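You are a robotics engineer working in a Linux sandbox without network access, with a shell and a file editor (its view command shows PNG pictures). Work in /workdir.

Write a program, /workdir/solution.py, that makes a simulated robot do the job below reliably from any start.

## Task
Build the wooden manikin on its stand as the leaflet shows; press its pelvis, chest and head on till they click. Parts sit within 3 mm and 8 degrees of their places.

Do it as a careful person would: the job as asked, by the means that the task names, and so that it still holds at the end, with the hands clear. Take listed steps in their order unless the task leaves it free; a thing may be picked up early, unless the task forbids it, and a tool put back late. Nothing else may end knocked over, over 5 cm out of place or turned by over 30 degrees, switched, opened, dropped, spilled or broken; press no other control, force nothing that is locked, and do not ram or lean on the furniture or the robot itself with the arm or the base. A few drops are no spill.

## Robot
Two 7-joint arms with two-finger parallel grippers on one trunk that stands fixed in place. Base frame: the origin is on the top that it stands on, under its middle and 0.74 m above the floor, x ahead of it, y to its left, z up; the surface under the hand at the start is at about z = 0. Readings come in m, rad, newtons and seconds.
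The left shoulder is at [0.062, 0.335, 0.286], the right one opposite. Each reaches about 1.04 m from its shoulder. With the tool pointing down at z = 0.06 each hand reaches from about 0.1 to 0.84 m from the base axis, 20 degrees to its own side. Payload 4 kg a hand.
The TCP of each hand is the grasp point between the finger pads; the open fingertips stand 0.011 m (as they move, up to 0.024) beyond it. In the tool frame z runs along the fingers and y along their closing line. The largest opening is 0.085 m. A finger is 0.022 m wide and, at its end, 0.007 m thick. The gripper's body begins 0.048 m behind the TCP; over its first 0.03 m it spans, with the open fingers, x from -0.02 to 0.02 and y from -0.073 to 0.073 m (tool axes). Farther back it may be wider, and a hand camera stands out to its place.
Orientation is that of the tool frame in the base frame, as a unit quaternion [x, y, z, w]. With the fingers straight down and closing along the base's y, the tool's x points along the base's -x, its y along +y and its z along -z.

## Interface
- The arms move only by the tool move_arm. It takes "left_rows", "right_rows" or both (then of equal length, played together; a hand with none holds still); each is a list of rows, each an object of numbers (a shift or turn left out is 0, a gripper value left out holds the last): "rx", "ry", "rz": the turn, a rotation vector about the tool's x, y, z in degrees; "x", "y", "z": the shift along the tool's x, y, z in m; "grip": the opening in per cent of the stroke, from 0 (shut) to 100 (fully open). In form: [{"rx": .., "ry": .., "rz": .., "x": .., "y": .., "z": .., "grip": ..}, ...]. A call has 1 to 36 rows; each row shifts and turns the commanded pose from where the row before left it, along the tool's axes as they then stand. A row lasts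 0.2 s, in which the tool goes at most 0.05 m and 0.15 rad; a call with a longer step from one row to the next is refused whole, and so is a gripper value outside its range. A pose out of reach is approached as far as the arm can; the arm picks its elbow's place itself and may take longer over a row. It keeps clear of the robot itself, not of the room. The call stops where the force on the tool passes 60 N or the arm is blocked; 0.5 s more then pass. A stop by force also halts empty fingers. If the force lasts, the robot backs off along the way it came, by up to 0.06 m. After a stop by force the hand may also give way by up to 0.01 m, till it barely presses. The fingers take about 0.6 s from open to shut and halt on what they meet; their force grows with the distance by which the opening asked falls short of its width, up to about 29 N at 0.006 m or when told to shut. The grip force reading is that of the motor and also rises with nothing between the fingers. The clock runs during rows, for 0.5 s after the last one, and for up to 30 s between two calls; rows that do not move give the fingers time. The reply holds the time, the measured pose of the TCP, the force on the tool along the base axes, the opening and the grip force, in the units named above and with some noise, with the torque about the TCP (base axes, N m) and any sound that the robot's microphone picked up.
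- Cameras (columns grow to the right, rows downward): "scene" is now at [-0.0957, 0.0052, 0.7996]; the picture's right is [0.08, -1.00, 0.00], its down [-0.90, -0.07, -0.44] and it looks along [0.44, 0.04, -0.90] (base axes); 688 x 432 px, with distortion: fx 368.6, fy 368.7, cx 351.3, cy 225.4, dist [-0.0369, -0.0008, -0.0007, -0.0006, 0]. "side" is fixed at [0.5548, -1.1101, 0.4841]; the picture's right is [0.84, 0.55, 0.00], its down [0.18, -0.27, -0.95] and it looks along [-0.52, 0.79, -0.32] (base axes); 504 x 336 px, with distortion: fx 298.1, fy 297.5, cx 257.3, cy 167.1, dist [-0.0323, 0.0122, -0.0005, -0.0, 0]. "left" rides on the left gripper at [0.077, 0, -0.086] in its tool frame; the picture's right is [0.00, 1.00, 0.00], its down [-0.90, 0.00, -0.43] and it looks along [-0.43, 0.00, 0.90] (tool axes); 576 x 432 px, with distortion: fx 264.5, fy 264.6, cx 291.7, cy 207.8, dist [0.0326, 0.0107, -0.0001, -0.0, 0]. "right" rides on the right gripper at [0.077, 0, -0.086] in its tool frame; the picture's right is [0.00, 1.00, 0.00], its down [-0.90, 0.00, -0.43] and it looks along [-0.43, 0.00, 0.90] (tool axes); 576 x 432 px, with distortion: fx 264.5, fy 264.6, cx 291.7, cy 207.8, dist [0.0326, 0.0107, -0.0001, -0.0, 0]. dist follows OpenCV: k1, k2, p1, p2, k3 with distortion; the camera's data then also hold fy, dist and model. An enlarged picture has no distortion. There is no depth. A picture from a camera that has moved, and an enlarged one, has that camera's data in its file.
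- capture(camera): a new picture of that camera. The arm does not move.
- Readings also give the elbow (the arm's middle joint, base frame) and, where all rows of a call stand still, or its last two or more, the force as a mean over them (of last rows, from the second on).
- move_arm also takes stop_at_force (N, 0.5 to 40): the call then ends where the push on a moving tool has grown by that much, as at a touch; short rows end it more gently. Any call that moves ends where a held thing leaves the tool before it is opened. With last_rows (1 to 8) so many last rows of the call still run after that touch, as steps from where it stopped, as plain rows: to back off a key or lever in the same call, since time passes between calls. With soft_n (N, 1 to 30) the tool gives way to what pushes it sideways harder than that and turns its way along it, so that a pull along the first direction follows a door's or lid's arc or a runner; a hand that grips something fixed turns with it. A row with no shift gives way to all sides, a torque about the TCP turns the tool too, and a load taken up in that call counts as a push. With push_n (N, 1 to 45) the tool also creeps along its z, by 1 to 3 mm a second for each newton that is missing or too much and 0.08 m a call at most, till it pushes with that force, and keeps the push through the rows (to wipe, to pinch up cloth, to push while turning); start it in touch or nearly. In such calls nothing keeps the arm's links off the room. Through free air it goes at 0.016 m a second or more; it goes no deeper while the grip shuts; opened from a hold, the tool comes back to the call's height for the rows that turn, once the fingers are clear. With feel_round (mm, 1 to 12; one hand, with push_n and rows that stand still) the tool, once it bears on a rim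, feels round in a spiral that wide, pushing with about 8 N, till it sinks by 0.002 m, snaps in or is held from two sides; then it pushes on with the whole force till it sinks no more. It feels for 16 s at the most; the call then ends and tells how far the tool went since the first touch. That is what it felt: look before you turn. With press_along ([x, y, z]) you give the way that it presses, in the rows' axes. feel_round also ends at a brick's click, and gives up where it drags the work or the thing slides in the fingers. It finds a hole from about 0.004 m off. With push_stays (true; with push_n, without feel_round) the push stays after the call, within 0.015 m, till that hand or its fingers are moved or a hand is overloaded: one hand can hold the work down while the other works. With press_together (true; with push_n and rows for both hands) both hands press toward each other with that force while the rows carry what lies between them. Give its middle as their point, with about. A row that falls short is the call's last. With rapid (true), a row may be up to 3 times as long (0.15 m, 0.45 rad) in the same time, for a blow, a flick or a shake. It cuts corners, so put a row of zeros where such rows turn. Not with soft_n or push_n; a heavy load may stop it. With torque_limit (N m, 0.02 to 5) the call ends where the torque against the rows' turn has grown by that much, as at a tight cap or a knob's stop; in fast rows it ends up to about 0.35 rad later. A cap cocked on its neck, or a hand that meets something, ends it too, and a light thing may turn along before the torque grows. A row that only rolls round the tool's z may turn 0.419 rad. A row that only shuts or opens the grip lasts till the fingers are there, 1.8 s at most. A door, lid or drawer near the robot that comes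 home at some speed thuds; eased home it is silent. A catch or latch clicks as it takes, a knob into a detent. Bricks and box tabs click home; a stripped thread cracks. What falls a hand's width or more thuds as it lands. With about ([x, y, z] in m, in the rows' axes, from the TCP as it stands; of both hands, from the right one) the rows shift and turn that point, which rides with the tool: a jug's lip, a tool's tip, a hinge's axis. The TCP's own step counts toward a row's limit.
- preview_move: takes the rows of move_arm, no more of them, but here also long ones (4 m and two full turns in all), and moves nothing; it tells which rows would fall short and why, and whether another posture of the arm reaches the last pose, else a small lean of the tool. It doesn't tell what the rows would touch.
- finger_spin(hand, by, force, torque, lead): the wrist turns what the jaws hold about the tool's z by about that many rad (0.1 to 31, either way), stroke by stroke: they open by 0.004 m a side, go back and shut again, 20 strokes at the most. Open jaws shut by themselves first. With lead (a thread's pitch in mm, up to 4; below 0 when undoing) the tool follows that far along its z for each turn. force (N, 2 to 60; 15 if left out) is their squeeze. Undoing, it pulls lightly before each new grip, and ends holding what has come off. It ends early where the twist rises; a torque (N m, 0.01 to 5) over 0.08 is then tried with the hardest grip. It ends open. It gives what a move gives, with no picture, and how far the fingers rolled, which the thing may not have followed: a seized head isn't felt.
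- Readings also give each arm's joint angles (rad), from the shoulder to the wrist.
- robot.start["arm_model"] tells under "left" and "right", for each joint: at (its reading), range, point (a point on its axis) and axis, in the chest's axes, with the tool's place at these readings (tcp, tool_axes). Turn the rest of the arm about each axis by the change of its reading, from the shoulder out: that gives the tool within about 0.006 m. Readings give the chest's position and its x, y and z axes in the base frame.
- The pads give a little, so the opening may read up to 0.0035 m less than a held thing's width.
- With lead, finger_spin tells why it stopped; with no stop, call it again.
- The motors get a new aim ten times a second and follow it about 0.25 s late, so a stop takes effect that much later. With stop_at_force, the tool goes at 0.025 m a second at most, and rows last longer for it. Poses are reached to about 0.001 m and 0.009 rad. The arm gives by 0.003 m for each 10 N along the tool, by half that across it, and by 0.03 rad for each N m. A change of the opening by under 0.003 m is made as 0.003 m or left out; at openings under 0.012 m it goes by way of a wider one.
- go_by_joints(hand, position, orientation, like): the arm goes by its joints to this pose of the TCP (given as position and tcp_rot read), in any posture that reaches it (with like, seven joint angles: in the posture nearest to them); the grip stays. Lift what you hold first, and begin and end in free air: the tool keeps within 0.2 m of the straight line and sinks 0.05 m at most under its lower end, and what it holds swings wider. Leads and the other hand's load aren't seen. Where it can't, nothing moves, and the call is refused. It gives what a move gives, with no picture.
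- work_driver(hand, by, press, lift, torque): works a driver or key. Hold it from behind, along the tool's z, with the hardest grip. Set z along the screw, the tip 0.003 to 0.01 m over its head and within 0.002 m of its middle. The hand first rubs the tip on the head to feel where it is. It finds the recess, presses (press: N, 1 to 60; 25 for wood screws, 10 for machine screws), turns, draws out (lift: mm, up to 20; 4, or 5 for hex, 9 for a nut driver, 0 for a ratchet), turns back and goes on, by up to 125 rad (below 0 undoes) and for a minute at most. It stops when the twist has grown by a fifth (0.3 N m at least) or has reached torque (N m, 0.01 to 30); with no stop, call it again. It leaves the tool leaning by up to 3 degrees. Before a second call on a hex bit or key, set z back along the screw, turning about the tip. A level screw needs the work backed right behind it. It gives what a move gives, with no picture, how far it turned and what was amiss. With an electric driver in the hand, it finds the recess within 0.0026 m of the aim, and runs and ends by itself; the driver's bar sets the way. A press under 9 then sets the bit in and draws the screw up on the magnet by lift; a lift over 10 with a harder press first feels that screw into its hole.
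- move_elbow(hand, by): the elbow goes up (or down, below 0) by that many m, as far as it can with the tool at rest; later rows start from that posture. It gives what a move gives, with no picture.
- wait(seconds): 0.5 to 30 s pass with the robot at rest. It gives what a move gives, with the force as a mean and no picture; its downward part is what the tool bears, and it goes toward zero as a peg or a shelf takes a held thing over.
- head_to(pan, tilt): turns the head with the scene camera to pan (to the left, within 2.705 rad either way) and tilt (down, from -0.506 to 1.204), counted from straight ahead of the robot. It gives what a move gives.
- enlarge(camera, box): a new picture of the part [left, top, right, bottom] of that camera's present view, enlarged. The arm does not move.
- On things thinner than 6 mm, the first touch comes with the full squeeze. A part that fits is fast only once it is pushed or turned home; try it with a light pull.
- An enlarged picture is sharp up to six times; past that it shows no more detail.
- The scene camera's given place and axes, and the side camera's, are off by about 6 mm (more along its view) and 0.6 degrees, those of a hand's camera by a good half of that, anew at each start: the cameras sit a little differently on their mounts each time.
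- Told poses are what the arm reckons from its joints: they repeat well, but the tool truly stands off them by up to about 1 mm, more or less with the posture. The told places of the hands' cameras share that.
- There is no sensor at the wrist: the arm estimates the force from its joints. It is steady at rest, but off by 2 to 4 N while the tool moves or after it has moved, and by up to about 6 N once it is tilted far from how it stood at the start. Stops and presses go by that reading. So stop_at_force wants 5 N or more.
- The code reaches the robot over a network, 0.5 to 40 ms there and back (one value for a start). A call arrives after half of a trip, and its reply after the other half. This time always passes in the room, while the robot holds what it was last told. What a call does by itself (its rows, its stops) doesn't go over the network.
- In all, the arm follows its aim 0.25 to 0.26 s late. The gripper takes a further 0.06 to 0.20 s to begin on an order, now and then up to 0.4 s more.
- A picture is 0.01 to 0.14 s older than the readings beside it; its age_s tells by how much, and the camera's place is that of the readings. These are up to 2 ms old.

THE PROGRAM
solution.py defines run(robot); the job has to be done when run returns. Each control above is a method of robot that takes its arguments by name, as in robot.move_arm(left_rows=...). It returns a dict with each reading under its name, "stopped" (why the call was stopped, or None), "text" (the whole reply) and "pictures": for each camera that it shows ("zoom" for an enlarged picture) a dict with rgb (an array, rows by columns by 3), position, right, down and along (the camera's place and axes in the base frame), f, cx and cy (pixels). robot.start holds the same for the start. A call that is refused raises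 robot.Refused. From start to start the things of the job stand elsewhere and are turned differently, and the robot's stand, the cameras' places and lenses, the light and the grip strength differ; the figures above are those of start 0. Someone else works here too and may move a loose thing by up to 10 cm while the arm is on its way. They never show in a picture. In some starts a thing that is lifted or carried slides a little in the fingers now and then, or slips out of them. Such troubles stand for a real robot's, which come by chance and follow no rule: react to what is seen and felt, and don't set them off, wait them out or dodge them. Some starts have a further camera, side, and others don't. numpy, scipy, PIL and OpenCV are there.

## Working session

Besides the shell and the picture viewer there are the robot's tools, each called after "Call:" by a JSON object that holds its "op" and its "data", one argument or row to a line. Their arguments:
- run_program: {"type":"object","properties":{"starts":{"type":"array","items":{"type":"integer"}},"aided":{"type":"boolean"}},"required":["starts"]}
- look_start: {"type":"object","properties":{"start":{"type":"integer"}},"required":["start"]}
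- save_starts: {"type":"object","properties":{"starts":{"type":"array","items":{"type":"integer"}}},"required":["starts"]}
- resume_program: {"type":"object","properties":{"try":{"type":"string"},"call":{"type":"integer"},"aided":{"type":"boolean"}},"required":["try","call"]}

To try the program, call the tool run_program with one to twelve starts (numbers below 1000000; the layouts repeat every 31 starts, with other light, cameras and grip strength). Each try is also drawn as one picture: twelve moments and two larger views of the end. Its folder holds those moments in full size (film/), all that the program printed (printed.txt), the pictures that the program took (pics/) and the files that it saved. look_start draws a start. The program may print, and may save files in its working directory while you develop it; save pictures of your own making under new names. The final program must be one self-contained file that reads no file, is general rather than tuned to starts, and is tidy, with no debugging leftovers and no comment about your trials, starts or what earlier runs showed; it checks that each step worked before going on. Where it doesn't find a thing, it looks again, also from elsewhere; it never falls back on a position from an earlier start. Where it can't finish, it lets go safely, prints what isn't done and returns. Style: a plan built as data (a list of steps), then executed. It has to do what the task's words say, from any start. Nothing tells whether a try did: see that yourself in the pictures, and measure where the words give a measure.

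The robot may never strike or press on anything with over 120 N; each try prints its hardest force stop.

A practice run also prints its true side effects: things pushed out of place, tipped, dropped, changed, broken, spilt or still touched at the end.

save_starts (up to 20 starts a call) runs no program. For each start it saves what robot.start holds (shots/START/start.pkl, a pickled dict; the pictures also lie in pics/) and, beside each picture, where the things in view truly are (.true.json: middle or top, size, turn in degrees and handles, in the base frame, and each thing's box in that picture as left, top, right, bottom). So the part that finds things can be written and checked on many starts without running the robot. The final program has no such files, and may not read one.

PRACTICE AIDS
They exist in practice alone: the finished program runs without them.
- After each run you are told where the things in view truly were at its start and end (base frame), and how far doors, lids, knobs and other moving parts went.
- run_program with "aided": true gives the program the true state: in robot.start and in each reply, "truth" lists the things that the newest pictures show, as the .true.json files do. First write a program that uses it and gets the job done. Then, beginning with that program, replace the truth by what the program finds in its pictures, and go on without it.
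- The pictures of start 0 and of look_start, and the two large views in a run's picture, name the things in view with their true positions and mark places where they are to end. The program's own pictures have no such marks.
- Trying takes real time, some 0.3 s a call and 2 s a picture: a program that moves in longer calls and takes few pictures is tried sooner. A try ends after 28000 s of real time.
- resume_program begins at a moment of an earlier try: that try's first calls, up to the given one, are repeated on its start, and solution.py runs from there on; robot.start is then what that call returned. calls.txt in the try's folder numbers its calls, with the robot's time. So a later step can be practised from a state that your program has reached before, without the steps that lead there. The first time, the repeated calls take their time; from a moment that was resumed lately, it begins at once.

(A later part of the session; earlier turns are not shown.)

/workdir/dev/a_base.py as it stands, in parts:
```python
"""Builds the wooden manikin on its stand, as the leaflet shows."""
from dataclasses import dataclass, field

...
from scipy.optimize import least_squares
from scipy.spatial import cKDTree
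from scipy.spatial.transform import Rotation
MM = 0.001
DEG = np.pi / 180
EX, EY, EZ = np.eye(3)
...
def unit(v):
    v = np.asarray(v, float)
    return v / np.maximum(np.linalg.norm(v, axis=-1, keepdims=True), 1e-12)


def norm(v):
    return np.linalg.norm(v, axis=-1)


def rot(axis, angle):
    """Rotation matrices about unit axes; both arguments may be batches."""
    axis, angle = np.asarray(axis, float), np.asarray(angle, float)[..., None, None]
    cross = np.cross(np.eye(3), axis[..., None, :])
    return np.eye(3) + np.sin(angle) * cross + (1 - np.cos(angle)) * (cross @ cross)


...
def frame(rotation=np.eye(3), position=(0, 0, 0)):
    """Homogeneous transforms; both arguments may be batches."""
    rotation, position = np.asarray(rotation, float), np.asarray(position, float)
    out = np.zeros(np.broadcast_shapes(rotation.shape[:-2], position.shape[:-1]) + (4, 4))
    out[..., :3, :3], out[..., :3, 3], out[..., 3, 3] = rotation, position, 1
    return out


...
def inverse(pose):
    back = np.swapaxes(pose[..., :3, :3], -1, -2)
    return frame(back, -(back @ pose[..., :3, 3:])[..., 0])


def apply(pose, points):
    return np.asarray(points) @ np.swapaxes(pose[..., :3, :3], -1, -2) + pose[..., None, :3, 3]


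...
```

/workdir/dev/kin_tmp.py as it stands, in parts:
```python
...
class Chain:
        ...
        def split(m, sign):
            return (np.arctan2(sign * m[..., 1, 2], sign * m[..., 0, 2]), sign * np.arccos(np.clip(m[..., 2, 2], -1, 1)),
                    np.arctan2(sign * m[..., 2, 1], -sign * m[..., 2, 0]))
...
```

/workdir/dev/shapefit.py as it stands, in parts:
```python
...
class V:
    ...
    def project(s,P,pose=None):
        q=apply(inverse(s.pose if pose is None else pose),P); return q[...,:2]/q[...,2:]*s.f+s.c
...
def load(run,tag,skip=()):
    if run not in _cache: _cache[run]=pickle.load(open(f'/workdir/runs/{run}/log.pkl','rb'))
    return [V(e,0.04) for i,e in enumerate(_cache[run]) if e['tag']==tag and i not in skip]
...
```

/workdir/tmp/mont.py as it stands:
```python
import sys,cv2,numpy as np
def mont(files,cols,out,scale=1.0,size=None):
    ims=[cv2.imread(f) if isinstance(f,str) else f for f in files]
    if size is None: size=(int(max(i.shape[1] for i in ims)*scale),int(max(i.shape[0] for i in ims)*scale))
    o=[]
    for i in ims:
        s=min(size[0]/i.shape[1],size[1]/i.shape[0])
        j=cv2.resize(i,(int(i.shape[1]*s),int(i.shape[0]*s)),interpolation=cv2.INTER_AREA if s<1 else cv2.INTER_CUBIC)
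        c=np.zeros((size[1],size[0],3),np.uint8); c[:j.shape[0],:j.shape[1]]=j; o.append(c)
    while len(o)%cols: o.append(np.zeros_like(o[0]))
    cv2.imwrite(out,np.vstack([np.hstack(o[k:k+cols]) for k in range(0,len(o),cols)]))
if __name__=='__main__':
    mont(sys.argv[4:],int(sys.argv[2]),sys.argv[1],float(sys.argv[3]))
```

Call:
{"op": "run_program", "data": {
  "starts": [0]
}}

```text
start 0: the program ran to its end; ended at 45 s after 99 calls; force stops 0; side effects: none; picture: runs/008_start0/film.png
truly, at the start (base frame, m): manikin foot middle [0.119, 0.218, 0.016], turned -93.0 degrees; manikin shin middle [0.16, 0.354, 0.036], turned 27.0 degrees; manikin thigh middle [0.436, 0.01, 0.036], turned 178.0 degrees; manikin foot middle [0.252, -0.178, 0.03], turned -100.0 degrees; manikin shin middle [0.375, -0.266, 0.036], turned -169.0 degrees; manikin thigh middle [0.138, -0.178, 0.036], turned -170.0 degrees; manikin waist middle [0.163, 0.005, 0.009], turned -112.0 degrees; manikin upper arm middle [0.43, 0.202, 0.008], turned -179.0 degrees; manikin forearm middle [0.27, -0.145, 0.052], turned -93.0 degrees; manikin upper arm middle [0.233, -0.308, 0.008], turned 137.0 degrees; manikin forearm middle [0.267, -0.215, 0.052], turned -93.0 degrees; manikin pelvis middle [0.287, 0.236, 0.027], turned 97.0 degrees; manikin chest middle [0.431, -0.255, 0.017], turned -97.0 degrees; manikin head middle [0.343, 0.394, 0.014], turned 33.0 degrees; manikin leaflet middle [0.597, 0.043, 0.133], turned -90.0 degrees; ball and cone sketch middle [0.41, -0.63, 0.053], turned -90.0 degrees
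truly, at the end (base frame, m): manikin foot middle [0.119, 0.218, 0.016], turned -93.0 degrees; manikin shin middle [0.16, 0.354, 0.036], turned 27.0 degrees; manikin thigh middle [0.436, 0.01, 0.036], turned 178.0 degrees; manikin foot middle [0.252, -0.178, 0.03], turned -100.0 degrees; manikin shin middle [0.375, -0.266, 0.036], turned -169.0 degrees; manikin thigh middle [0.138, -0.178, 0.036], turned -170.0 degrees; manikin waist middle [0.163, 0.005, 0.009], turned -112.0 degrees; manikin upper arm middle [0.43, 0.202, 0.008], turned -179.0 degrees; manikin forearm middle [0.27, -0.145, 0.052], turned -93.0 degrees; manikin upper arm middle [0.233, -0.308, 0.008], turned 137.0 degrees; manikin forearm middle [0.267, -0.215, 0.052], turned -93.0 degrees; manikin pelvis middle [0.287, 0.236, 0.027], turned 97.0 degrees; manikin chest middle [0.431, -0.255, 0.017], turned -97.0 degrees; manikin head middle [0.343, 0.394, 0.014], turned 33.0 degrees; manikin stand middle [0.25, 0.04, 0.086], turned -90.0 degrees; ball and cone sketch middle [0.41, -0.63, 0.053], turned -90.0 degrees
left 3.4 None dq 0.086 [ 0.6  0.6  0.3  3.6 -0.6 -2.5]
```

```bash
cd /workdir; cat runs/008_start0/out.txt | sed 's/  */ /g'
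```

```text
one
[2.35 1.69 1.27 0. 0. 0. ] moved [ 2.14 0.97 1. -0.25 -0.36 0.12] err [-0.21 -0.71 -0.27 -0.25 -0.36 0.12] 5.2
[-2.29 -2.51 -2.18 -0. -0. -0. ] moved [-2.1 -2.07 -2.3 0.26 0.88 -0.49] err [-0.01 -0.27 -0.4 0.01 0.52 -0.37] 6.0
[2.74 1.26 2.51 0. 0. 0. ] moved [ 2.63 1.12 2.7 0.19 -1.12 0.82] err [-0.13 -0.41 -0.21 0.2 -0.6 0.45] 6.8
[-1.74 -1.96 -1.25 -0. -0. -0. ] moved [-2.19 -2.21 -1.1 -0.08 1.71 -0.82] err [-0.59 -0.66 -0.06 0.13 1.11 -0.36] 7.5
[2.31 1.89 2.99 0. 0. 0. ] moved [ 2.72 2.08 2.5 -0.18 -1.89 0.71] err [-0.18 -0.47 -0.55 -0.05 -0.77 0.35] 8.3
[-2.44 -1.9 -1.44 -0. -0. -0. ] moved [-2.43 -1.7 -1.3 0.05 1.18 -0.77] err [-0.17 -0.26 -0.41 -0. 0.41 -0.42] 9.1
[2.07 2.8 2.88 0. 0. 0. ] moved [ 2.42 2.82 2.7 0.14 -1.08 0.56] err [ 0.18 -0.25 -0.59 0.13 -0.67 0.14] 9.9
[-2.27 -1.81 -1.9 -0. -0. -0. ] moved [-2.73 -2.22 -2.2 -0.13 1.17 -0.74] err [-0.29 -0.66 -0.89 -0. 0.49 -0.6 ] 10.7
one
[3.6 7.2 6.98 0. 0. 0. ] moved [ 3.08 7.65 7.1 0.44 -1.6 0.59] err [-0.81 -0.2 -0.76 0.43 -1.1 -0.01] 11.4
[-4.81 -3.92 -5.36 -0. -0. -0. ] moved [-4.63 -3.66 -4.9 -0.49 1.11 -0.41] err [-0.62 0.06 -0.3 -0.06 0.01 -0.42] 12.2
[5.14 4.15 3.64 0. 0. 0. ] moved [ 5.13 3.85 3.4 0.42 -0.25 0.51] err [-0.64 -0.24 -0.54 0.35 -0.24 0.1 ] 13.0
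[-4.16 -7.72 -4.95 -0. -0. -0. ] moved [-4.68 -7.63 -5.3 -0.25 1.61 -1.01] err [-1.16 -0.15 -0.89 0.11 1.37 -0.92] 13.8
[5.31 7.78 5.6 0. 0. 0. ] moved [ 5.76 7.83 6.4 0.27 -2.26 1.25] err [-0.72 -0.1 -0.08 0.38 -0.89 0.34] 14.6
[-7.75 -5.41 -6.84 -0. -0. -0. ] moved [-7.21 -5.66 -7.5 -0.48 1. -1.2 ] err [-0.17 -0.35 -0.75 -0.11 0.11 -0.86] 15.3
[5.19 6.73 6.61 0. 0. 0. ] moved [ 4.82 7.04 6.4 0.33 -1.1 1.84] err [-0.54 -0.03 -0.96 0.22 -1. 0.98] 16.1
[-7.65 -7.85 -3.27 -0. -0. -0. ] moved [-7.17 -8.03 -3.1 -0.28 0.68 -1.05] err [-0.07 -0.22 -0.79 -0.06 -0.32 -0.07] 16.9
rot
[ 1.96 3.93 3.74 35.74 27.52 21.58] moved [ 2.12 3.95 4.69 30.1 26.95 30.09] err [ 0.1 -0.2 0.16 -5.56 -1.1 8.5 ] 17.7
[ -3.52 -3.82 -2.24 -28.93 -26.63 -38.34] moved [ -4.26 -4.29 -3.17 -27.01 -26.93 -40.61] err [-0.64 -0.68 -0.77 -3.87 -1.01 6.13] 18.4
[ 1.7 3.36 3.07 16.68 33.26 16.38] moved [ 1.39 3.59 2.8 14.79 33.15 16.65] err [-0.94 -0.44 -1.05 -5.54 -1.29 6.54] 19.2
[ -3.42 -2.83 -3.83 -17.59 -36.19 -17.6 ] moved [ -3.07 -2.74 -3.6 -15.17 -34.32 -14.13] err [-0.59 -0.35 -0.82 -3.41 0.79 9.85] 20.0
[ 2.43 2.63 3.92 29.49 22.21 21.8 ] moved [ 2.48 2.5 3.89 30.39 26.17 17.89] err [-0.54 -0.49 -0.85 -2.38 4.45 6.09] 20.8
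[ -3.73 -2.14 -1.9 -22.92 -30.07 -29.3 ] moved [ -4.04 -2.11 -2.03 -20.9 -31.79 -30.41] err [-0.85 -0.46 -0.98 -0.42 2.89 4.85] 21.6
[ 3.54 2.95 2.29 25.91 35.63 31.04] moved [ 4.51 3.2 3.13 20.78 31.18 30.76] err [ 0.11 -0.2 -0.14 -5.41 -1.77 4.68] 22.4
[ -3.9 -2.49 -2.93 -30.25 -36.36 -19.49] moved [ -4.59 -2.97 -3.27 -29.22 -34.75 -17.3 ] err [-0.57 -0.69 -0.48 -4.6 0.11 6.72] 23.1
two
[5.15 7.57 3.41 0. 0. 0. ] moved [ 4.85 7.58 3. -0.2 0.43 0.32] err [-0.88 -0.68 -0.89 -4.79 0.54 7.03] 24.3
[-3.25 -4.95 -3.58 -0. -0. -0. ] moved [-3.76 -5.29 -3.1 0.09 0.58 -1.14] err [-1.39 -1.02 -0.42 -4.7 1.12 5.89] 25.5
[7.73 3.81 7.35 0. 0. 0. ] moved [ 8.67 4.63 6.6 0.21 -0.69 1.42] err [-0.45 -0.2 -1.16 -4.49 0.42 7.31] 26.7
[-5.55 -7.89 -6.92 -0. -0. -0. ] moved [-5.89 -8.22 -6.1 -0.12 0.85 -0.92] err [-0.8 -0.53 -0.34 -4.61 1.27 6.39] 27.9
[7.43 5.65 4.85 0. 0. 0. ] moved [ 7.61 5.23 4. 0.28 -0.08 0.2 ] err [-0.62 -0.95 -1.2 -4.33 1.19 6.59] 29.0
[-7.42 -7.1 -6.41 -0. -0. -0. ] moved [-7.89 -7.12 -6. -0.21 -0.12 -0.37] err [-1.08 -0.97 -0.79 -4.53 1.08 6.23] 30.2
[7.33 4.39 3.88 0. 0. 0. ] moved [ 7.32 4.59 4.4 -0.05 -0.22 0.29] err [-1.08 -0.76 -0.27 -4.59 0.86 6.51] 31.4
[-5.1 -7.57 -5.89 -0. -0. -0. ] moved [-4.96 -8.01 -6.3 -0.05 0.56 -0.13] err [-0.95 -1.2 -0.67 -4.63 1.42 6.38] 32.5
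force
[2.86 1.81 3.96 0. 0. 0. ] moved [ 2.84 2.04 3.5 0.35 -1.27 0.64] err [-0.96 -0.97 -1.13 -4.29 0.15 7.02] 33.3
[-3.95 -3.02 -2.37 -0. -0. -0. ] moved [-4.19 -3.1 -1.8 0.04 0.82 -1.26] err [-1.2 -1.06 -0.56 -4.25 0.97 5.76] 34.1
[2.99 3.05 3.91 0. 0. 0. ] moved [ 3.14 3.67 4. -0.26 -1.29 0.97] err [-1.05 -0.43 -0.47 -4.51 -0.32 6.73] 34.9
[-2.03 -2.53 -1.75 -0. -0. -0. ] moved [-2.32 -2.89 -2. 0.09 1.98 -0.65] err [-1.35 -0.79 -0.72 -4.41 1.66 6.08] 35.7
[3.7 2.73 3.79 0. 0. 0. ] moved [ 4.37 3.11 3.9 0.07 -1.46 0.37] err [-0.68 -0.41 -0.61 -4.34 0.2 6.45] 36.5
[-1.78 -1.77 -3.69 -0. -0. -0. ] moved [-2.47 -2.45 -4.21 -0.42 1.49 -0.15] err [-1.37 -1.09 -1.13 -4.76 1.69 6.3 ] 37.3
[3.22 2.36 3.31 0. 0. 0. ] moved [ 3.18 2.74 4.11 0.36 -1.61 0.42] err [-1.4 -0.71 -0.33 -4.41 0.08 6.72] 38.1
[-1.82 -2.99 -2.07 -0. -0. -0. ] moved [-1.32 -2.83 -2. -0.23 1.04 -0.36] err [-0.9 -0.55 -0.26 -4.63 1.12 6.37] 38.9
soft
[1.53 2.93 2.64 0. 0. 0. ] moved [ 1.81 3.21 1.7 0.08 -0.91 -0.1 ] err [-0.62 -0.28 -1.2 -4.56 0.2 6.27] 39.7
[-2.38 -2.84 -1.32 -0. -0. -0. ] moved [-2.78 -3.2 -1.1 -0.04 0.69 0.55] err [-1.03 -0.63 -0.98 -4.59 0.89 6.83] 40.5
[2.99 2.61 2.07 0. 0. 0. ] moved [ 3.12 2.81 1.8 0.07 -0.2 -0.34] err [-0.89 -0.43 -1.26 -4.52 0.7 6.49] 41.2
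[-2.48 -2.62 -2.64 -0. -0. -0. ] moved [-2.2 -2.59 -2.3 0.08 0.01 -0.17] err [-0.62 -0.4 -0.92 -4.43 0.71 6.32] 42.0
[1.85 1.95 2.17 0. 0. 0. ] moved [ 1.7 1.48 2.4 -0.19 -0.01 0.53] err [-0.77 -0.88 -0.69 -4.63 0.7 6.85] 42.8
[-2.54 -2.73 -1.45 -0. -0. -0. ] moved [-3.13 -2.43 -1.1 0.63 0.26 -0.03] err [-1.36 -0.57 -0.34 -4. 0.97 6.82] 43.6
[2.72 1.96 2.96 0. 0. 0. ] moved [ 3.02 1.78 2.6 -0.19 0.71 -0.31] err [-1.06 -0.76 -0.71 -4.18 1.68 6.52] 44.4
[-2.84 -2.06 -2.75 -0. -0. -0. ] moved [-2.56 -2.07 -2.8 -0.59 -1.24 0.05] err [-0.77 -0.77 -0.75 -4.78 0.44 6.56] 45.1
```

```bash
cd /workdir; python - <<'E'
import pickle,json,numpy as np,sys,cv2
sys.path.insert(0,'tmp')
from mont import mont
for s in range(16):
    st=pickle.load(open(f'shots/{s}/start.pkl','rb'))
    th=[]
    for c in st['pictures']: th+=json.load(open(f'shots/{s}/pics/000_{c}.true.json'))['things']
    lf=[t for t in th if t['name']=='manikin leaflet'][:1]
    P=np.array([t['centre'] for t in th if t['name'].startswith('manikin') and 'leaflet' not in t['name']])
    print(s,[(t['centre'],t['yaw']) for t in lf],P.min(0)[:2],P.max(0)[:2],st['left_position'],st['right_position'],st['head pan, tilt'],list(st['pictures']))
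mont([f'shots/{s}/pics/000_scene.png' for s in (1,2,3,5,8,13)],3,'tmp/m.png',0.95)
E
```

```text
0 [([0.597, 0.043, 0.133], -90.0)] [ 0.119 -0.308] [0.436 0.394] [0.4562, 0.0549, 0.2645] [0.462, -0.4245, 0.2662] [0.082, 1.117] ['scene', 'right', 'left', 'side']
1 [([0.584, 0.053, 0.133], -87.0)] [ 0.121 -0.27 ] [0.438 0.337] [0.4426, 0.1242, 0.3017] [0.3736, -0.2681, 0.3325] [-0.161, 1.072] ['scene', 'right', 'left', 'side']
2 [([0.542, 0.011, 0.133], -88.0)] [ 0.09  -0.337] [0.396 0.308] [0.4505, 0.0922, 0.3146] [0.4829, -0.4234, 0.2717] [-0.058, 1.155] ['scene', 'right', 'left', 'side']
3 [([0.61, 0.588, 0.133], -94.0)] [0.147 0.223] [0.437 0.814] [0.4636, 0.5925, 0.3158] [0.3761, 0.0079, 0.2976] [0.798, 1.075] ['scene', 'right', 'left', 'side']
4 [([0.577, 0.177, 0.133], -85.0)] [ 0.127 -0.206] [0.433 0.453] [0.4626, 0.4019, 0.2907] [0.4521, -0.0837, 0.2964] [0.288, 1.201] ['scene', 'right', 'left', 'side']
5 [([0.591, -0.018, 0.133], -97.0)] [ 0.122 -0.246] [0.433 0.389] [0.4226, 0.1814, 0.3056] [0.4264, -0.1719, 0.3159] [0.042, 1.15] ['scene', 'right', 'left', 'side']
6 [] [ 0.137 -0.139] [0.436 0.482] [0.4433, 0.4144, 0.2765] [0.3739, -0.0475, 0.3409] [0.531, 1.171] ['scene', 'right', 'left', 'side']
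7 [([0.58, 0.117, 0.133], -90.0)] [ 0.113 -0.275] [0.425 0.395] [0.4694, 0.2742, 0.267] [0.4439, -0.1208, 0.2589] [0.18, 1.117] ['scene', 'right', 'left', 'side']
8 [] [0.124 0.11 ] [0.418 0.776] [0.1689, 0.6628, 0.3064] [0.3761, 0.0041, 0.2637] [0.621, 1.044] ['scene', 'right', 'left', 'side']
9 [] [ 0.136 -0.19 ] [0.403 0.469] [0.4732, 0.4943, 0.3448] [0.3759, -0.0011, 0.3107] [0.237, 1.145] ['scene', 'right', 'left', 'side']
10 [] [0.152 0.147] [0.427 0.793] [0.1685, 0.6628, 0.3449] [0.3761, 0.0102, 0.2907] [0.768, 0.935] ['scene', 'right', 'left', 'side']
11 [([0.595, -0.058, 0.133], -87.0)] [ 0.116 -0.379] [0.423 0.313] [0.4277, 0.1667, 0.2629] [0.4563, -0.2943, 0.3384] [0.063, 1.141] ['scene', 'right', 'left', 'side']
12 [] [0.121 0.177] [0.443 0.762] [0.2094, 0.7814, 0.2371] [0.3735, 0.043, 0.2607] [0.84, 1.033] ['scene', 'right', 'left', 'side']
13 [([0.578, -0.018, 0.133], -87.0)] [ 0.109 -0.32 ] [0.439 0.329] [0.5398, 0.0644, 0.3138] [0.4162, -0.3995, 0.2878] [0.028, 1.136] ['scene', 'right', 'left', 'side']
14 [] [0.155 0.253] [0.424 0.882] [0.4178, 0.4685, 0.3201] [0.3731, 0.0521, 0.256] [0.66, 0.923] ['scene', 'right', 'left', 'side']
15 [] [0.11  0.231] [0.441 0.833] [0.062, 0.6764, 0.3234] [0.3756, 0.0052, 0.3029] [1.107, 0.995] ['scene', 'right', 'left', 'side']
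```

View /workdir/tmp/m.png

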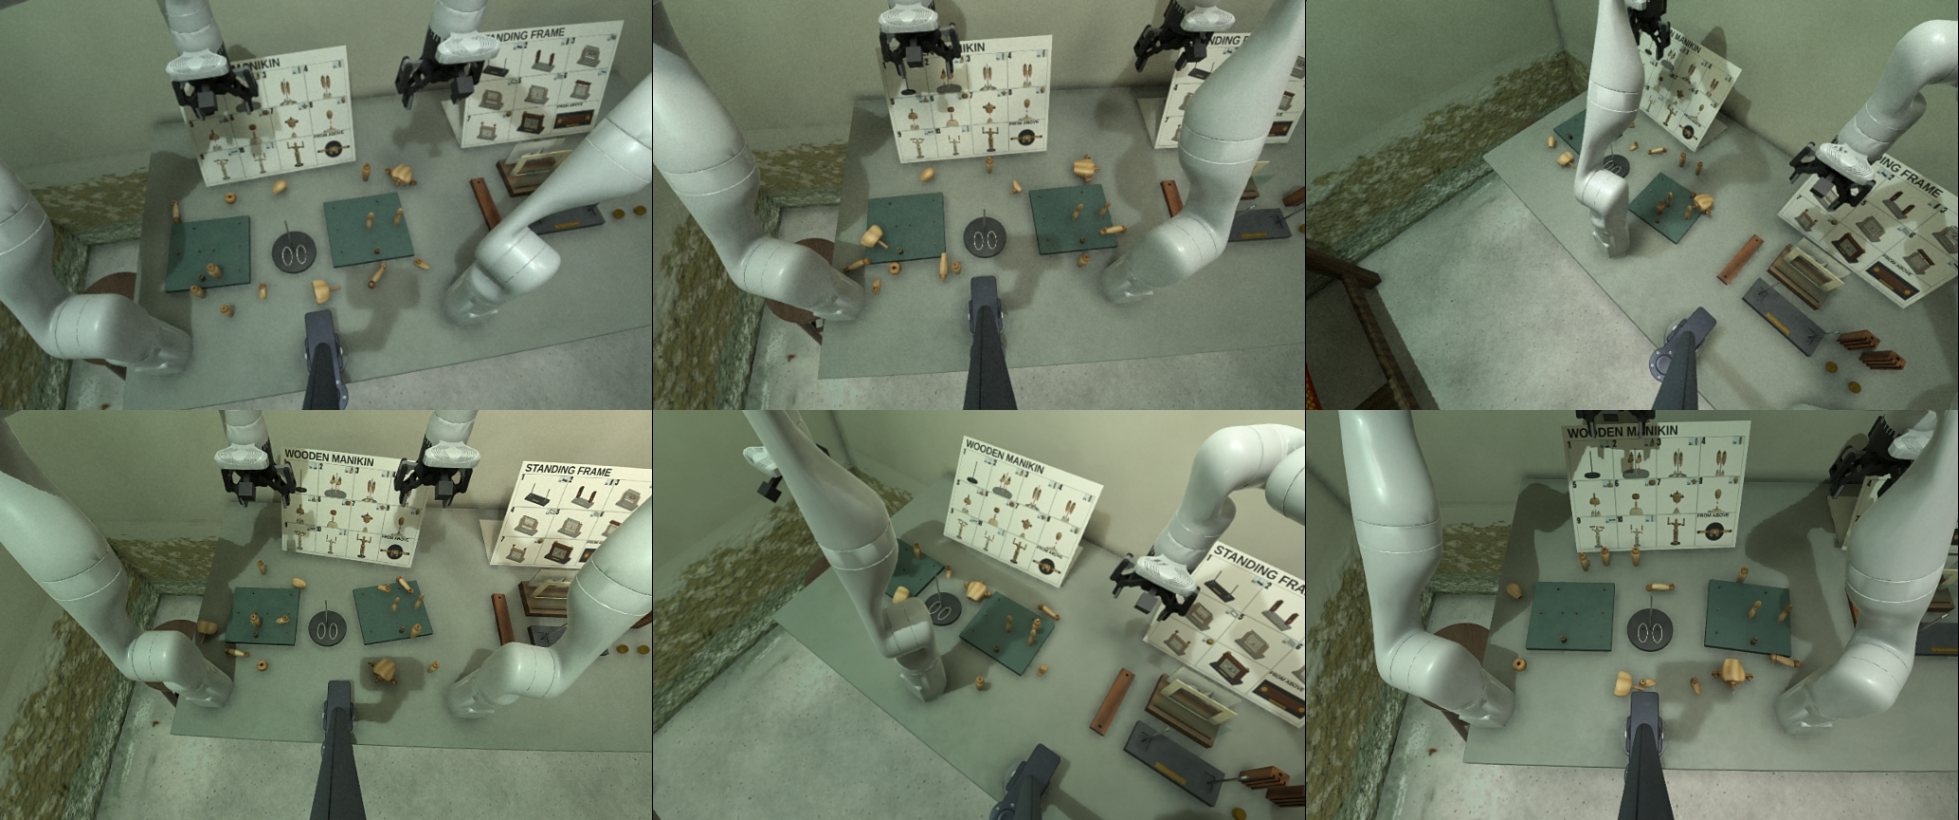

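```bash
cd /workdir; python - <<'E'
import pickle,json,numpy as np,sys,cv2
sys.path.insert(0,'tmp')
from mont import mont
ims=[]
for z in (0,-0.74):
  for s in (1,2,5,8,13,3):
    p=pickle.load(open(f'shots/{s}/start.pkl','rb'))['pictures']['scene']
    R=np.array([p['right'],p['down'],p['along']]); K=np.array([[p['f'],0,p['cx']],[0,p['fy'],p['cy']],[0,0,1]])
    ys=np.arange(1.9,-0.9,-0.005); xs=np.arange(1.0,-0.6,-0.005)
    Y,X=np.meshgrid(ys,xs); P=(np.stack([X,Y,0*X+z],-1)-p['position'])@R.T
    u=P[...,:2]/P[...,2:]; r2=(u**2).sum(-1,keepdims=True); u=u*(1+p['dist'][0]*r2)*p['f']+[p['cx'],p['cy']]; u[(P[...,2]<0)|(r2[...,0]>2)]=-10
    im=cv2.remap(p['rgb'][:,:,::-1].copy(),u[...,0].astype('f'),u[...,1].astype('f'),1)
    for y in np.arange(-0.8,1.9,0.2):
        c=int((1.9-y)*200); cv2.line(im,(c,0),(c,320),(0,0,255),1); cv2.putText(im,f'{y:.1f}',(c+1,315),0,0.35,(255,255,255))
    for x in (0.8,0.7,0,-0.2):
        c=int((1-x)*200); cv2.line(im,(0,c),(560,c),(255,100,0),1); cv2.putText(im,f'{x:.1f}',(1,c),0,0.35,(255,255,255))
    cv2.putText(im,f'{s} z={z}',(450,20),0,0.5,(0,255,255)); ims.append(im)
mont(ims,3,'tmp/m.png',1.1)
E
```

```text
(no output)
```

View /workdir/tmp/m.png

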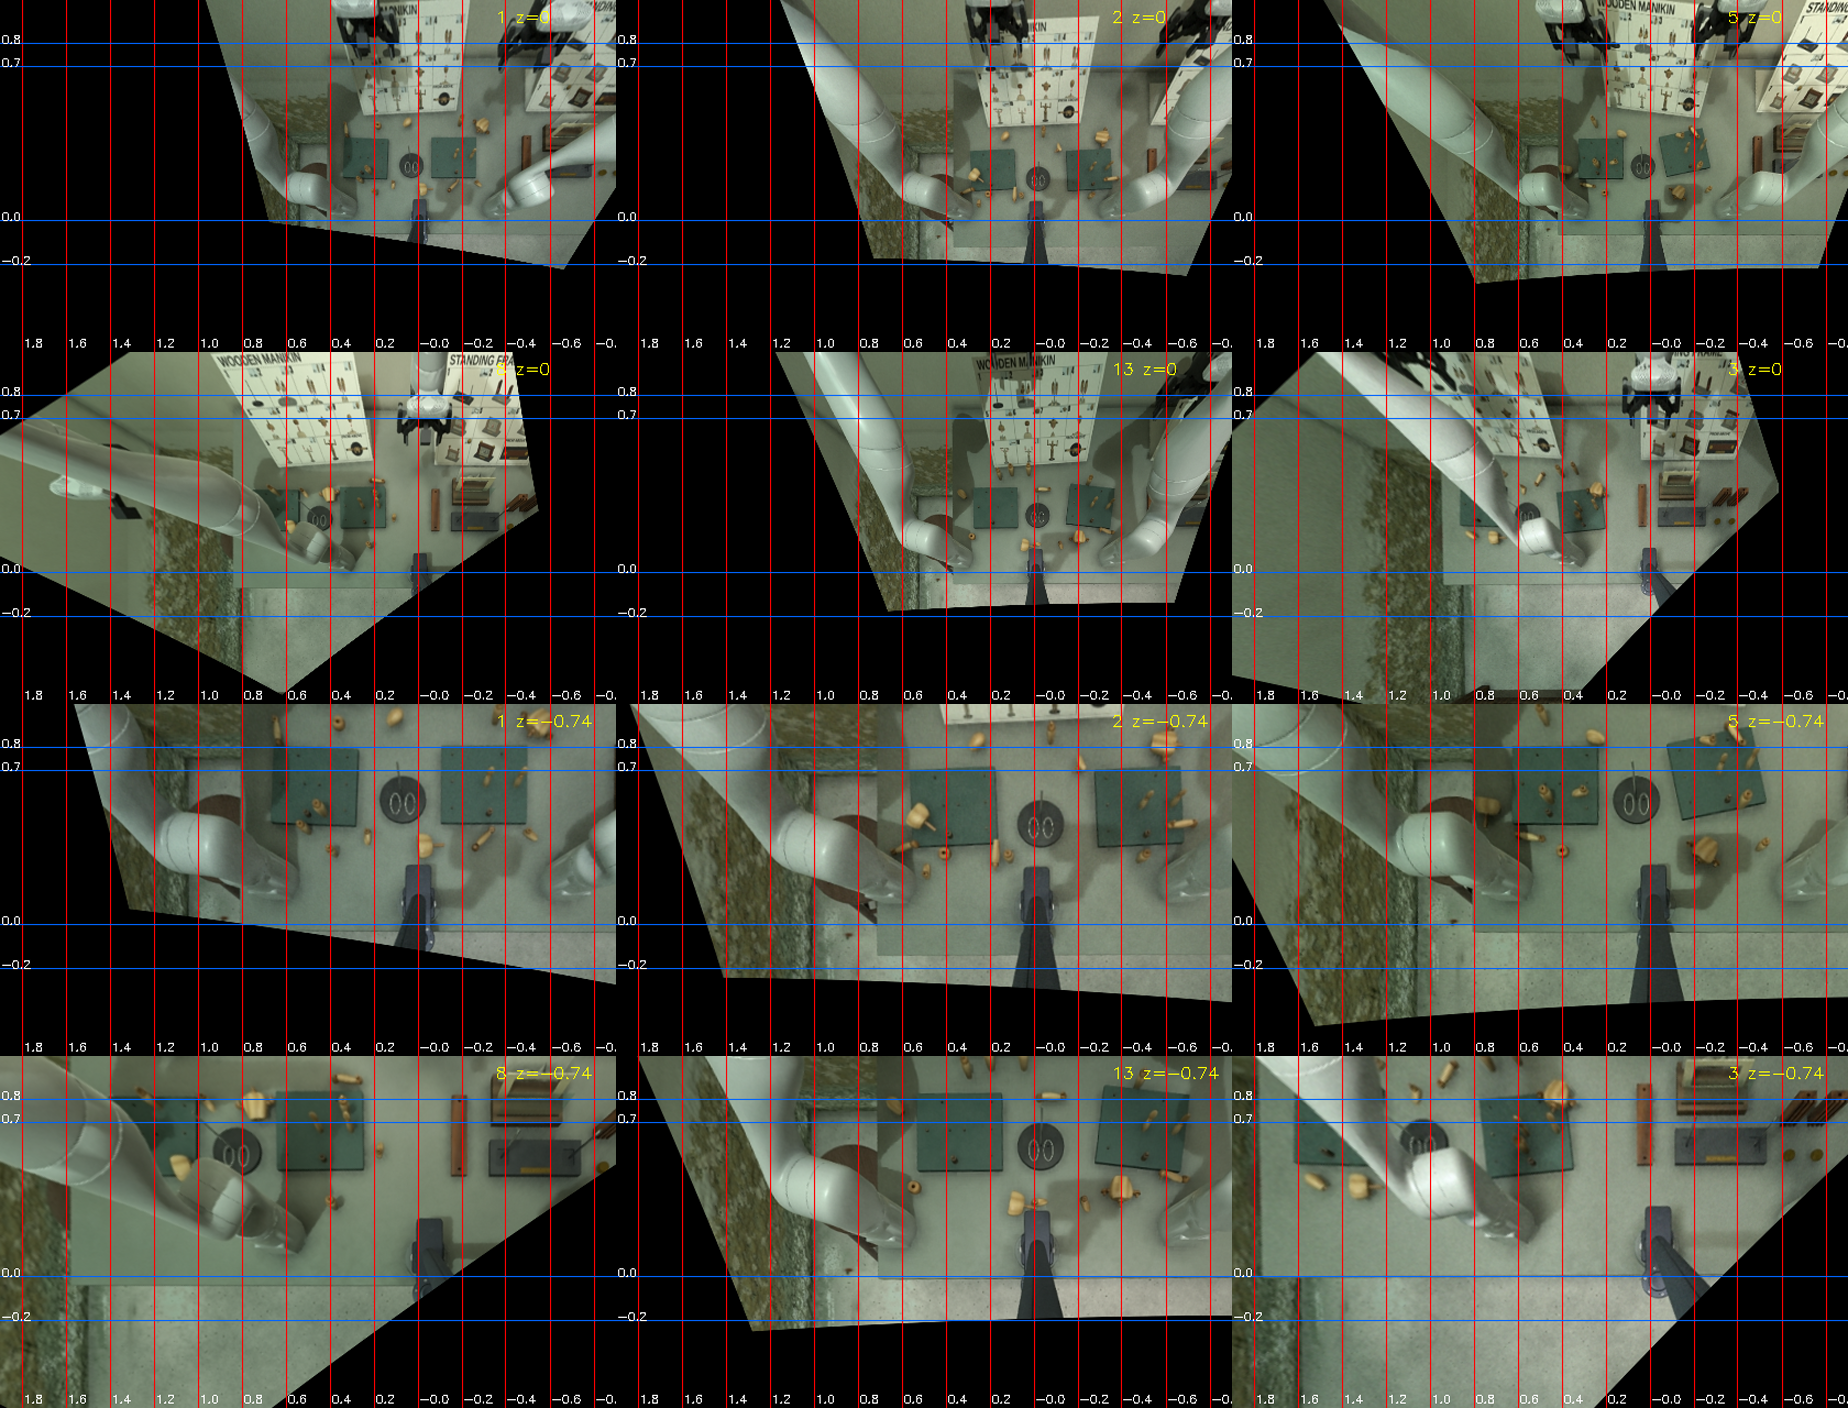

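```bash
cd /workdir; sed 's/  */ /g' runs/007_start0/out.txt | awk -F'\\] \\[' 'NF>2{print $2}' | python -c "
import sys,numpy as np
a=np.array([[float(x) for x in l.split()] for l in sys.stdin]); print(a[:30].std(0),a[30:60].std(0),a.mean(0))"
cat > dev/b_shapes.py <<'E'
from a_base import *


# ---------------------------------------------------------------- shapes (given in mm)

def loft(rings, power=2.0, count=40):
    """Corners of a convex body through level rings (z, half width[, half depth[, middle's y]])."""
    angle = np.arange(count) * 2 * np.pi / count
    x, y = (np.sign(v) * np.abs(v) ** (2 / power) for v in (np.cos(angle), np.sin(angle)))
    filled = [tuple(ring) + (ring[1], 0)[len(ring) - 2:] for ring in rings]
    return np.concatenate([np.c_[a * x, b * y + middle, np.full(count, z)] for z, a, b, middle in filled])


def ball(middle, radius, low, high):
    angles = np.linspace(*np.arcsin(np.clip((np.array([low, high]) - middle) / radius, -0.99, 0.99)), 9)
    return loft(np.c_[middle + radius * np.sin(angles), radius * np.cos(angles)], count=32)


def round_peg(low, high, chamfer=1.2):
    return loft([(low, 2.95), (high - chamfer, 2.95), (high, 2.95 - chamfer)], count=20)


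def square_peg(low, high, half):
    return loft([(low, half), (high - 0.3, half), (high, half - 0.3)], power=16, count=16)


def along_x(rings):
    return loft(rings)[:, ::-1]


def surface(pieces, spacing=0.002):
    """Points spread over the faces of convex pieces."""
    found = []
    for corners in pieces:
        faces = ConvexHull(corners).equations
        spans = [np.arange(low - spacing / 2, high + spacing, spacing) for low, high in zip(corners.min(0), corners.max(0))]
        grid = np.stack(np.meshgrid(*spans), -1).reshape(-1, 3)
        height = grid @ faces[:, :3].T + faces[:, 3]
        nearest, height = height.argmax(1), height.max(1)
        points = (grid - height[:, None] * faces[nearest, :3])[np.abs(height) < 0.6 * spacing]
        found.append(points[(points @ faces[:, :3].T + faces[:, 3]).max(1) < 0.1 * spacing])
    return np.concatenate(found)


@dataclass
class Hold:
    """A way to pinch a part: the pads' middle lies between two points, and they close along an axis."""
    start: tuple
    end: tuple
    closing: tuple = None       # None: any way across the part's own z
    cost: float = 0.0


class Kind:
    """A sort of part. Its origin is the mouth of its socket, and its z points up once it is seated."""

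    def __init__(self, name, pieces, holds, rests, turns=1, play=0.3):
        self.name, self.holds = name, holds
        self.turns = turns          # how many turns about its z look alike; 0 for all
        self.play = play * MM       # how far off its peg it may come down
        self.rests = [unit(down) for down in rests]
        self.pieces = [piece * MM for piece in pieces]
        self.corners = np.concatenate(self.pieces)
        self.middle = (self.corners.min(0) + self.corners.max(0)) / 2
        self.radius = norm(self.corners - self.middle).max()

    @cached_property
    def skin(self):
        return surface(self.pieces)

    @cached_property
    def balls(self):
        """Few small spheres that stand for the part while it is carried."""
        _, first = np.unique(np.round(self.skin / 0.007), axis=0, return_index=True)
        return np.c_[self.skin[first], np.full(len(first), 0.0005)]


def lying(tilt, ways):
    """Downward directions, in a part's own axes, when its z is tilted by so many degrees."""
    return [rot(EZ, way * DEG) @ rot(EX, tilt * DEG) @ -EZ for way in ways]


UPRIGHT = [-EZ]
FOOT = Kind(
    "foot",
    [loft([(0, 8.5, 18.9, -9.6), (3, 8.85, 19.7, -9.5), (6.5, 8.6, 17.7, -8.3), (11, 7, 12.4, -5.4), (14, 4.6, 7.2, -1)], 2.5),
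     ball(17.5, 7.4, 11.5, 22), round_peg(22, 32)],
    [Hold((0, -16, 4.5), (0, -6, 4.5), EX), Hold((0, 0, 17.5), (0, 0, 17.5), None, 2.0)],
    UPRIGHT + lying(97, (90, -90)))
SHIN = Kind(
    "shin",
    [loft([(0, 6.6), (29.5, 9.5), (38.1, 10.15), (45.5, 9.6), (53.5, 8.1)]), ball(55.7, 8.85, 52, 61), round_peg(61, 71)],
    [Hold((0, 0, 34), (0, 0, 43))], UPRIGHT + lying(87, (0,)) + lying(101, (0,)), turns=0, play=0.8)
THIGH = Kind(
    "thigh",
    [loft([(0, 8.2), (28, 11.05), (41.5, 11.8), (49.3, 11.05), (55.8, 9.15)]), ball(57.4, 9.35, 54, 63), round_peg(63, 71, 2)],
    [Hold((0, 0, 34), (0, 0, 43))], UPRIGHT + lying(87, (0,)) + lying(101, (0,)), turns=0, play=0.8)
PELVIS = Kind(
    "pelvis",
    [loft([(0, 25.95, 14.25), (4, 28.95, 15.95), (12, 28.95, 15.95), (23, 25.95, 14.3), (31, 21, 11.55), (33, 16.9, 9.45)], 2.6, 56),
     square_peg(33, 63, 3)],
    [Hold((0, 0, 8), (0, 0, 10), EX), Hold((0, 0, 8), (0, 0, 10), EY)],
    UPRIGHT + lying(99, (0,)) + lying(111, (0,)) + lying(100, (90,)), turns=2, play=0.5)
WAIST = Kind(
    "waist", [ball(9.1, 15.3, 0, 18.2)], [Hold((0, 0, 9), (0, 0, 9))],
    UPRIGHT + lying(33, (0,)) + lying(80, (0,)), turns=0, play=0.4)
CHEST = Kind(
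    "chest",
    [loft([(0, 15.75, 9.6), (4, 19.8, 12.1), (20, 24.85, 15.1), (36, 27.9, 16.75), (46, 26.8, 16), (53, 19.85, 12.05)], 2.6, 56),
     ball(55.15, 7.8, 53, 60), round_peg(60, 71)]
    + [piece + (side * 38, 0, 0) for side in (1, -1)
       for piece in (ball(38, 8.9, 29, 38), square_peg(38, 46.5, 2.6), along_x([(-side * 14, 4.05), (-side * 4, 4.05)]) + 33 * EZ)],
    [Hold((0, 0, 12), (0, 0, 19), EX), Hold((0, 0, 34), (0, 0, 42), EY), Hold((0, 0, 56), (0, 0, 56), EX, 2.0)],
    UPRIGHT + lying(84, (0,)) + lying(100, (0,)), turns=2)
HEAD = Kind(
    "head", [loft([(0, 6.45), (4, 9.45), (12, 12.75), (24, 14.75), (33, 13.8), (40, 9.8), (43.5, 4), (44, 0.5)])],
    [Hold((0, 0, 23), (0, 0, 26))], UPRIGHT + lying(80, (0,)) + lying(97, (0,)), turns=0, play=0.8)
UPPER_ARM = Kind(
    "upper arm",
    [loft([(0, 8.9), (5, 8.8), (9.4, 7.8), (13.6, 3.9)]),
     along_x([(8, 5.45), (14, 7.4), (25.9, 8.1), (40.6, 7.2), (50.5, 5.65)]) @ rot(EY, 19.1 * DEG).T + 11.3 * EZ,
     ball(-4.3, 8.3, -12.6, 1.1) + 55 * EX, round_peg(1.1, 11) + 55 * EX],
    [Hold((19, 0, 4.7), (29, 0, 1.3), rot(axis, roll * DEG) @ EY, abs(roll) / 60)
     for axis in [rot(EY, 19.1 * DEG) @ EX] for roll in range(-75, 91, 15)],
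    [rot(EX, roll * DEG) @ rot(EY, 12 * DEG * np.cos(roll * DEG)) @ -EZ for roll in range(0, 360, 45)])
FOREARM = Kind(
    "forearm",
    [loft([(0, 6.55), (11.8, 7.55), (22.4, 7.15), (40.3, 4.9)]), ball(44, 5.1, 40.3, 48),
     loft([(47.1, 4.1, 1.95), (53.9, 7.1, 3.4), (62.8, 7.55, 3.6), (71.8, 6, 2.85), (76, 3, 1.4)])],
    [Hold((0, 0, 16), (0, 0, 24)), Hold((0, 0, 59), (0, 0, 65), EY, 0.5)],
    UPRIGHT + lying(90, (0, 90)), turns=2, play=0.8)
KINDS = (FOOT, SHIN, THIGH, PELVIS, WAIST, CHEST, HEAD, UPPER_ARM, FOREARM)

# The stand's origin is the foot of its rod; the toes point along its -y.
STAND_HEIGHT, STAND_RADIUS, BOARD_HEIGHT = 0.010, 0.055, 0.014
STAND = Kind("stand", [loft([(-10, 55), (0, 55)]), loft([(0, 2), (162, 2)], count=12)]
             + [square_peg(0, 6.5, 2.35) + side * 17 * EX for side in (1, -1)], [], [])
SOLE_MARKS = np.array([loft([(0.1, 10.65, 23.65, -11)], count=72) + side * 17 * EX for side in (1, -1)]) * MM


def finger_reach(gap):
    """How far the fingertips stand beyond the TCP."""
    return np.sqrt(0.0575 ** 2 - (gap / 2 - 0.0057) ** 2) - 0.033


def hand_balls(gap):
    """Spheres (x, y, z, radius) that cover the gripper and its camera, in the tool's axes."""
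    pad, tip = gap / 2 / MM, finger_reach(gap) / MM
    swing = np.arcsin(37 / 57.5) - np.arcsin((pad - 5.7) / 57.5)
    knuckle = (30.6 + 31.8 * np.cos(swing - 0.13), -84 + 31.8 * np.sin(swing - 0.13))
    finger = [(x, pad + 3.7, tip - back, 3.9) for x in (-7.3, -2.4, 2.4, 7.3) for back in (3.8, 8.5, 13.5, 19, 25, 31)]
    finger += [(x, pad + y, tip - 1.3, 1.3) for x in (-9.7, 9.7) for y in (1.3, 5.7)]
    finger += [(x, pad + y, tip - back, r) for x in (-6, 6) for y, back, r in ((7, 22, 6.5), (10, 32, 8.5), (15, 42, 10))]
    finger += [(x, y, z, 8.5) for x in (-11, 11) for y, z in np.linspace((pad + 7.2, tip - 44.5), (12.7, -77.5), 4)]
    finger += [(x, y, z, 10) for x in (-6, 6) for y, z in np.linspace((pad + 25, tip - 51), knuckle, 4)]
    body = [(0, y, -84, 25) for y in (-25, 0, 25)] + [(0, 0, z, 45) for z in (-112, -140)]
    body += [(0, 0, z, 48) for z in range(-170, -300, -40)]
    body += [(80, 0, -96, 22), (58, 0, -112, 18), (-46, 0, -92, 24)]
    body += [(x, y, -155, 26) for x in (45, 68) for y in (-26, 0, 26)]
    finger = np.array(finger)
    return np.concatenate([finger, finger * (1, -1, 1, 1), body]) * MM
E
sed -i 's/^from dataclasses import dataclass, field/from dataclasses import dataclass, field\nfrom functools import cached_property/; s/^from scipy.spatial import cKDTree/from scipy.spatial import ConvexHull, cKDTree\nfrom scipy.spatial.distance import cdist/' dev/a_base.py
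cat > tmp/h1.py <<'E'
import sys; sys.path.insert(0,'/workdir/dev')
import shapefit as sf, pickle,time
from b_shapes import *
from mont import mont
t=time.time()
for k in KINDS+(STAND,): print(k.name,len(k.corners),len(k.skin),len(k.balls),(np.ptp(k.corners,axis=0)*1000).round(1),round(time.time()-t,2))
L=pickle.load(open('/workdir/runs/005_start0/log.pkl','rb'))
ims=[]
for e in L:
    if e['tag']!='hand': continue
    v=sf.V(e,0); r=e['r']; T=frame(Rotation.from_quat(r['left_tcp_rot']).as_matrix(),r['left_position'])
    B=hand_balls(r['left_finger_gap']); C=apply(T,B[:,:3]); uv=v.project(C); d=apply(inverse(v.pose),C)[:,2]
    m=np.zeros((v.rgb.shape[0]*2,v.rgb.shape[1]*2),np.uint8)
    for u,z,b in zip(uv,d,B): cv2.circle(m,tuple(np.round(u*32).astype(int)),int(b[3]/z*v.f*32),1,-1,shift=4)
    im=cv2.resize((255*(v.rgb[:,:,::-1]/255)**0.6).astype(np.uint8),None,fx=2,fy=2)
    cv2.drawContours(im,cv2.findContours(m,cv2.RETR_LIST,1)[0],-1,(0,0,255),1); ims.append(im); print(r['left_finger_gap'])
mont(ims,3,'tmp/m.png',0.57)
E
python tmp/h1.py
```

```text
[0.13646326 0.13287421 0.12423097 0.7828722  0.44671642 0.18366636] [0.12565385 0.12565385 0.16719915 0.53296863 0.48971647 0.69346153] [-1.29444444 -0.61888889  0.43666667 -0.52333333 -0.50111111  0.82888889]
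foot 548 978 57 [17.7 39.4 32. ] 0.02
shin 548 1316 85 [20.3 20.3 71. ] 0.04
thigh 548 1584 104 [23.6 23.6 71. ] 0.06
pelvis 384 2542 158 [57.9 31.9 63. ] 0.13
waist 288 983 72 [30.6 30.6 18.2] 0.14
chest 1516 3729 277 [93.8 33.5 71. ] 0.24
head 320 1147 102 [29.5 29.5 44. ] 0.26
upper arm 708 1279 95 [72.2 17.8 26.3] 0.27
forearm 648 945 77 [15.1 15.1 76. ] 0.28
stand 200 10800 469 [110. 110. 172.] 0.3Traceback (most recent call last):
  File "/workdir/tmp/h1.py", line 14, in <module>
    for u,z,b in zip(uv,d,B): cv2.circle(m,tuple(np.round(u*32).astype(int)),int(b[3]/z*v.f*32),1,-1,shift=4)
                              ~~~~~~~~~~^^^^^^^^^^^^^^^^^^^^^^^^^^^^^^^^^^^^^^^^^^^^^^^^^^^^^^^^^^^^^^^^^^^^^
cv2.error: OpenCV(4.12.0) /io/opencv/modules/imgproc/src/drawing.cpp:1912: error: (-215:Assertion failed) radius >= 0 && thickness <= MAX_THICKNESS && 0 <= shift && shift <= XY_SHIFT in function 'circle'
```

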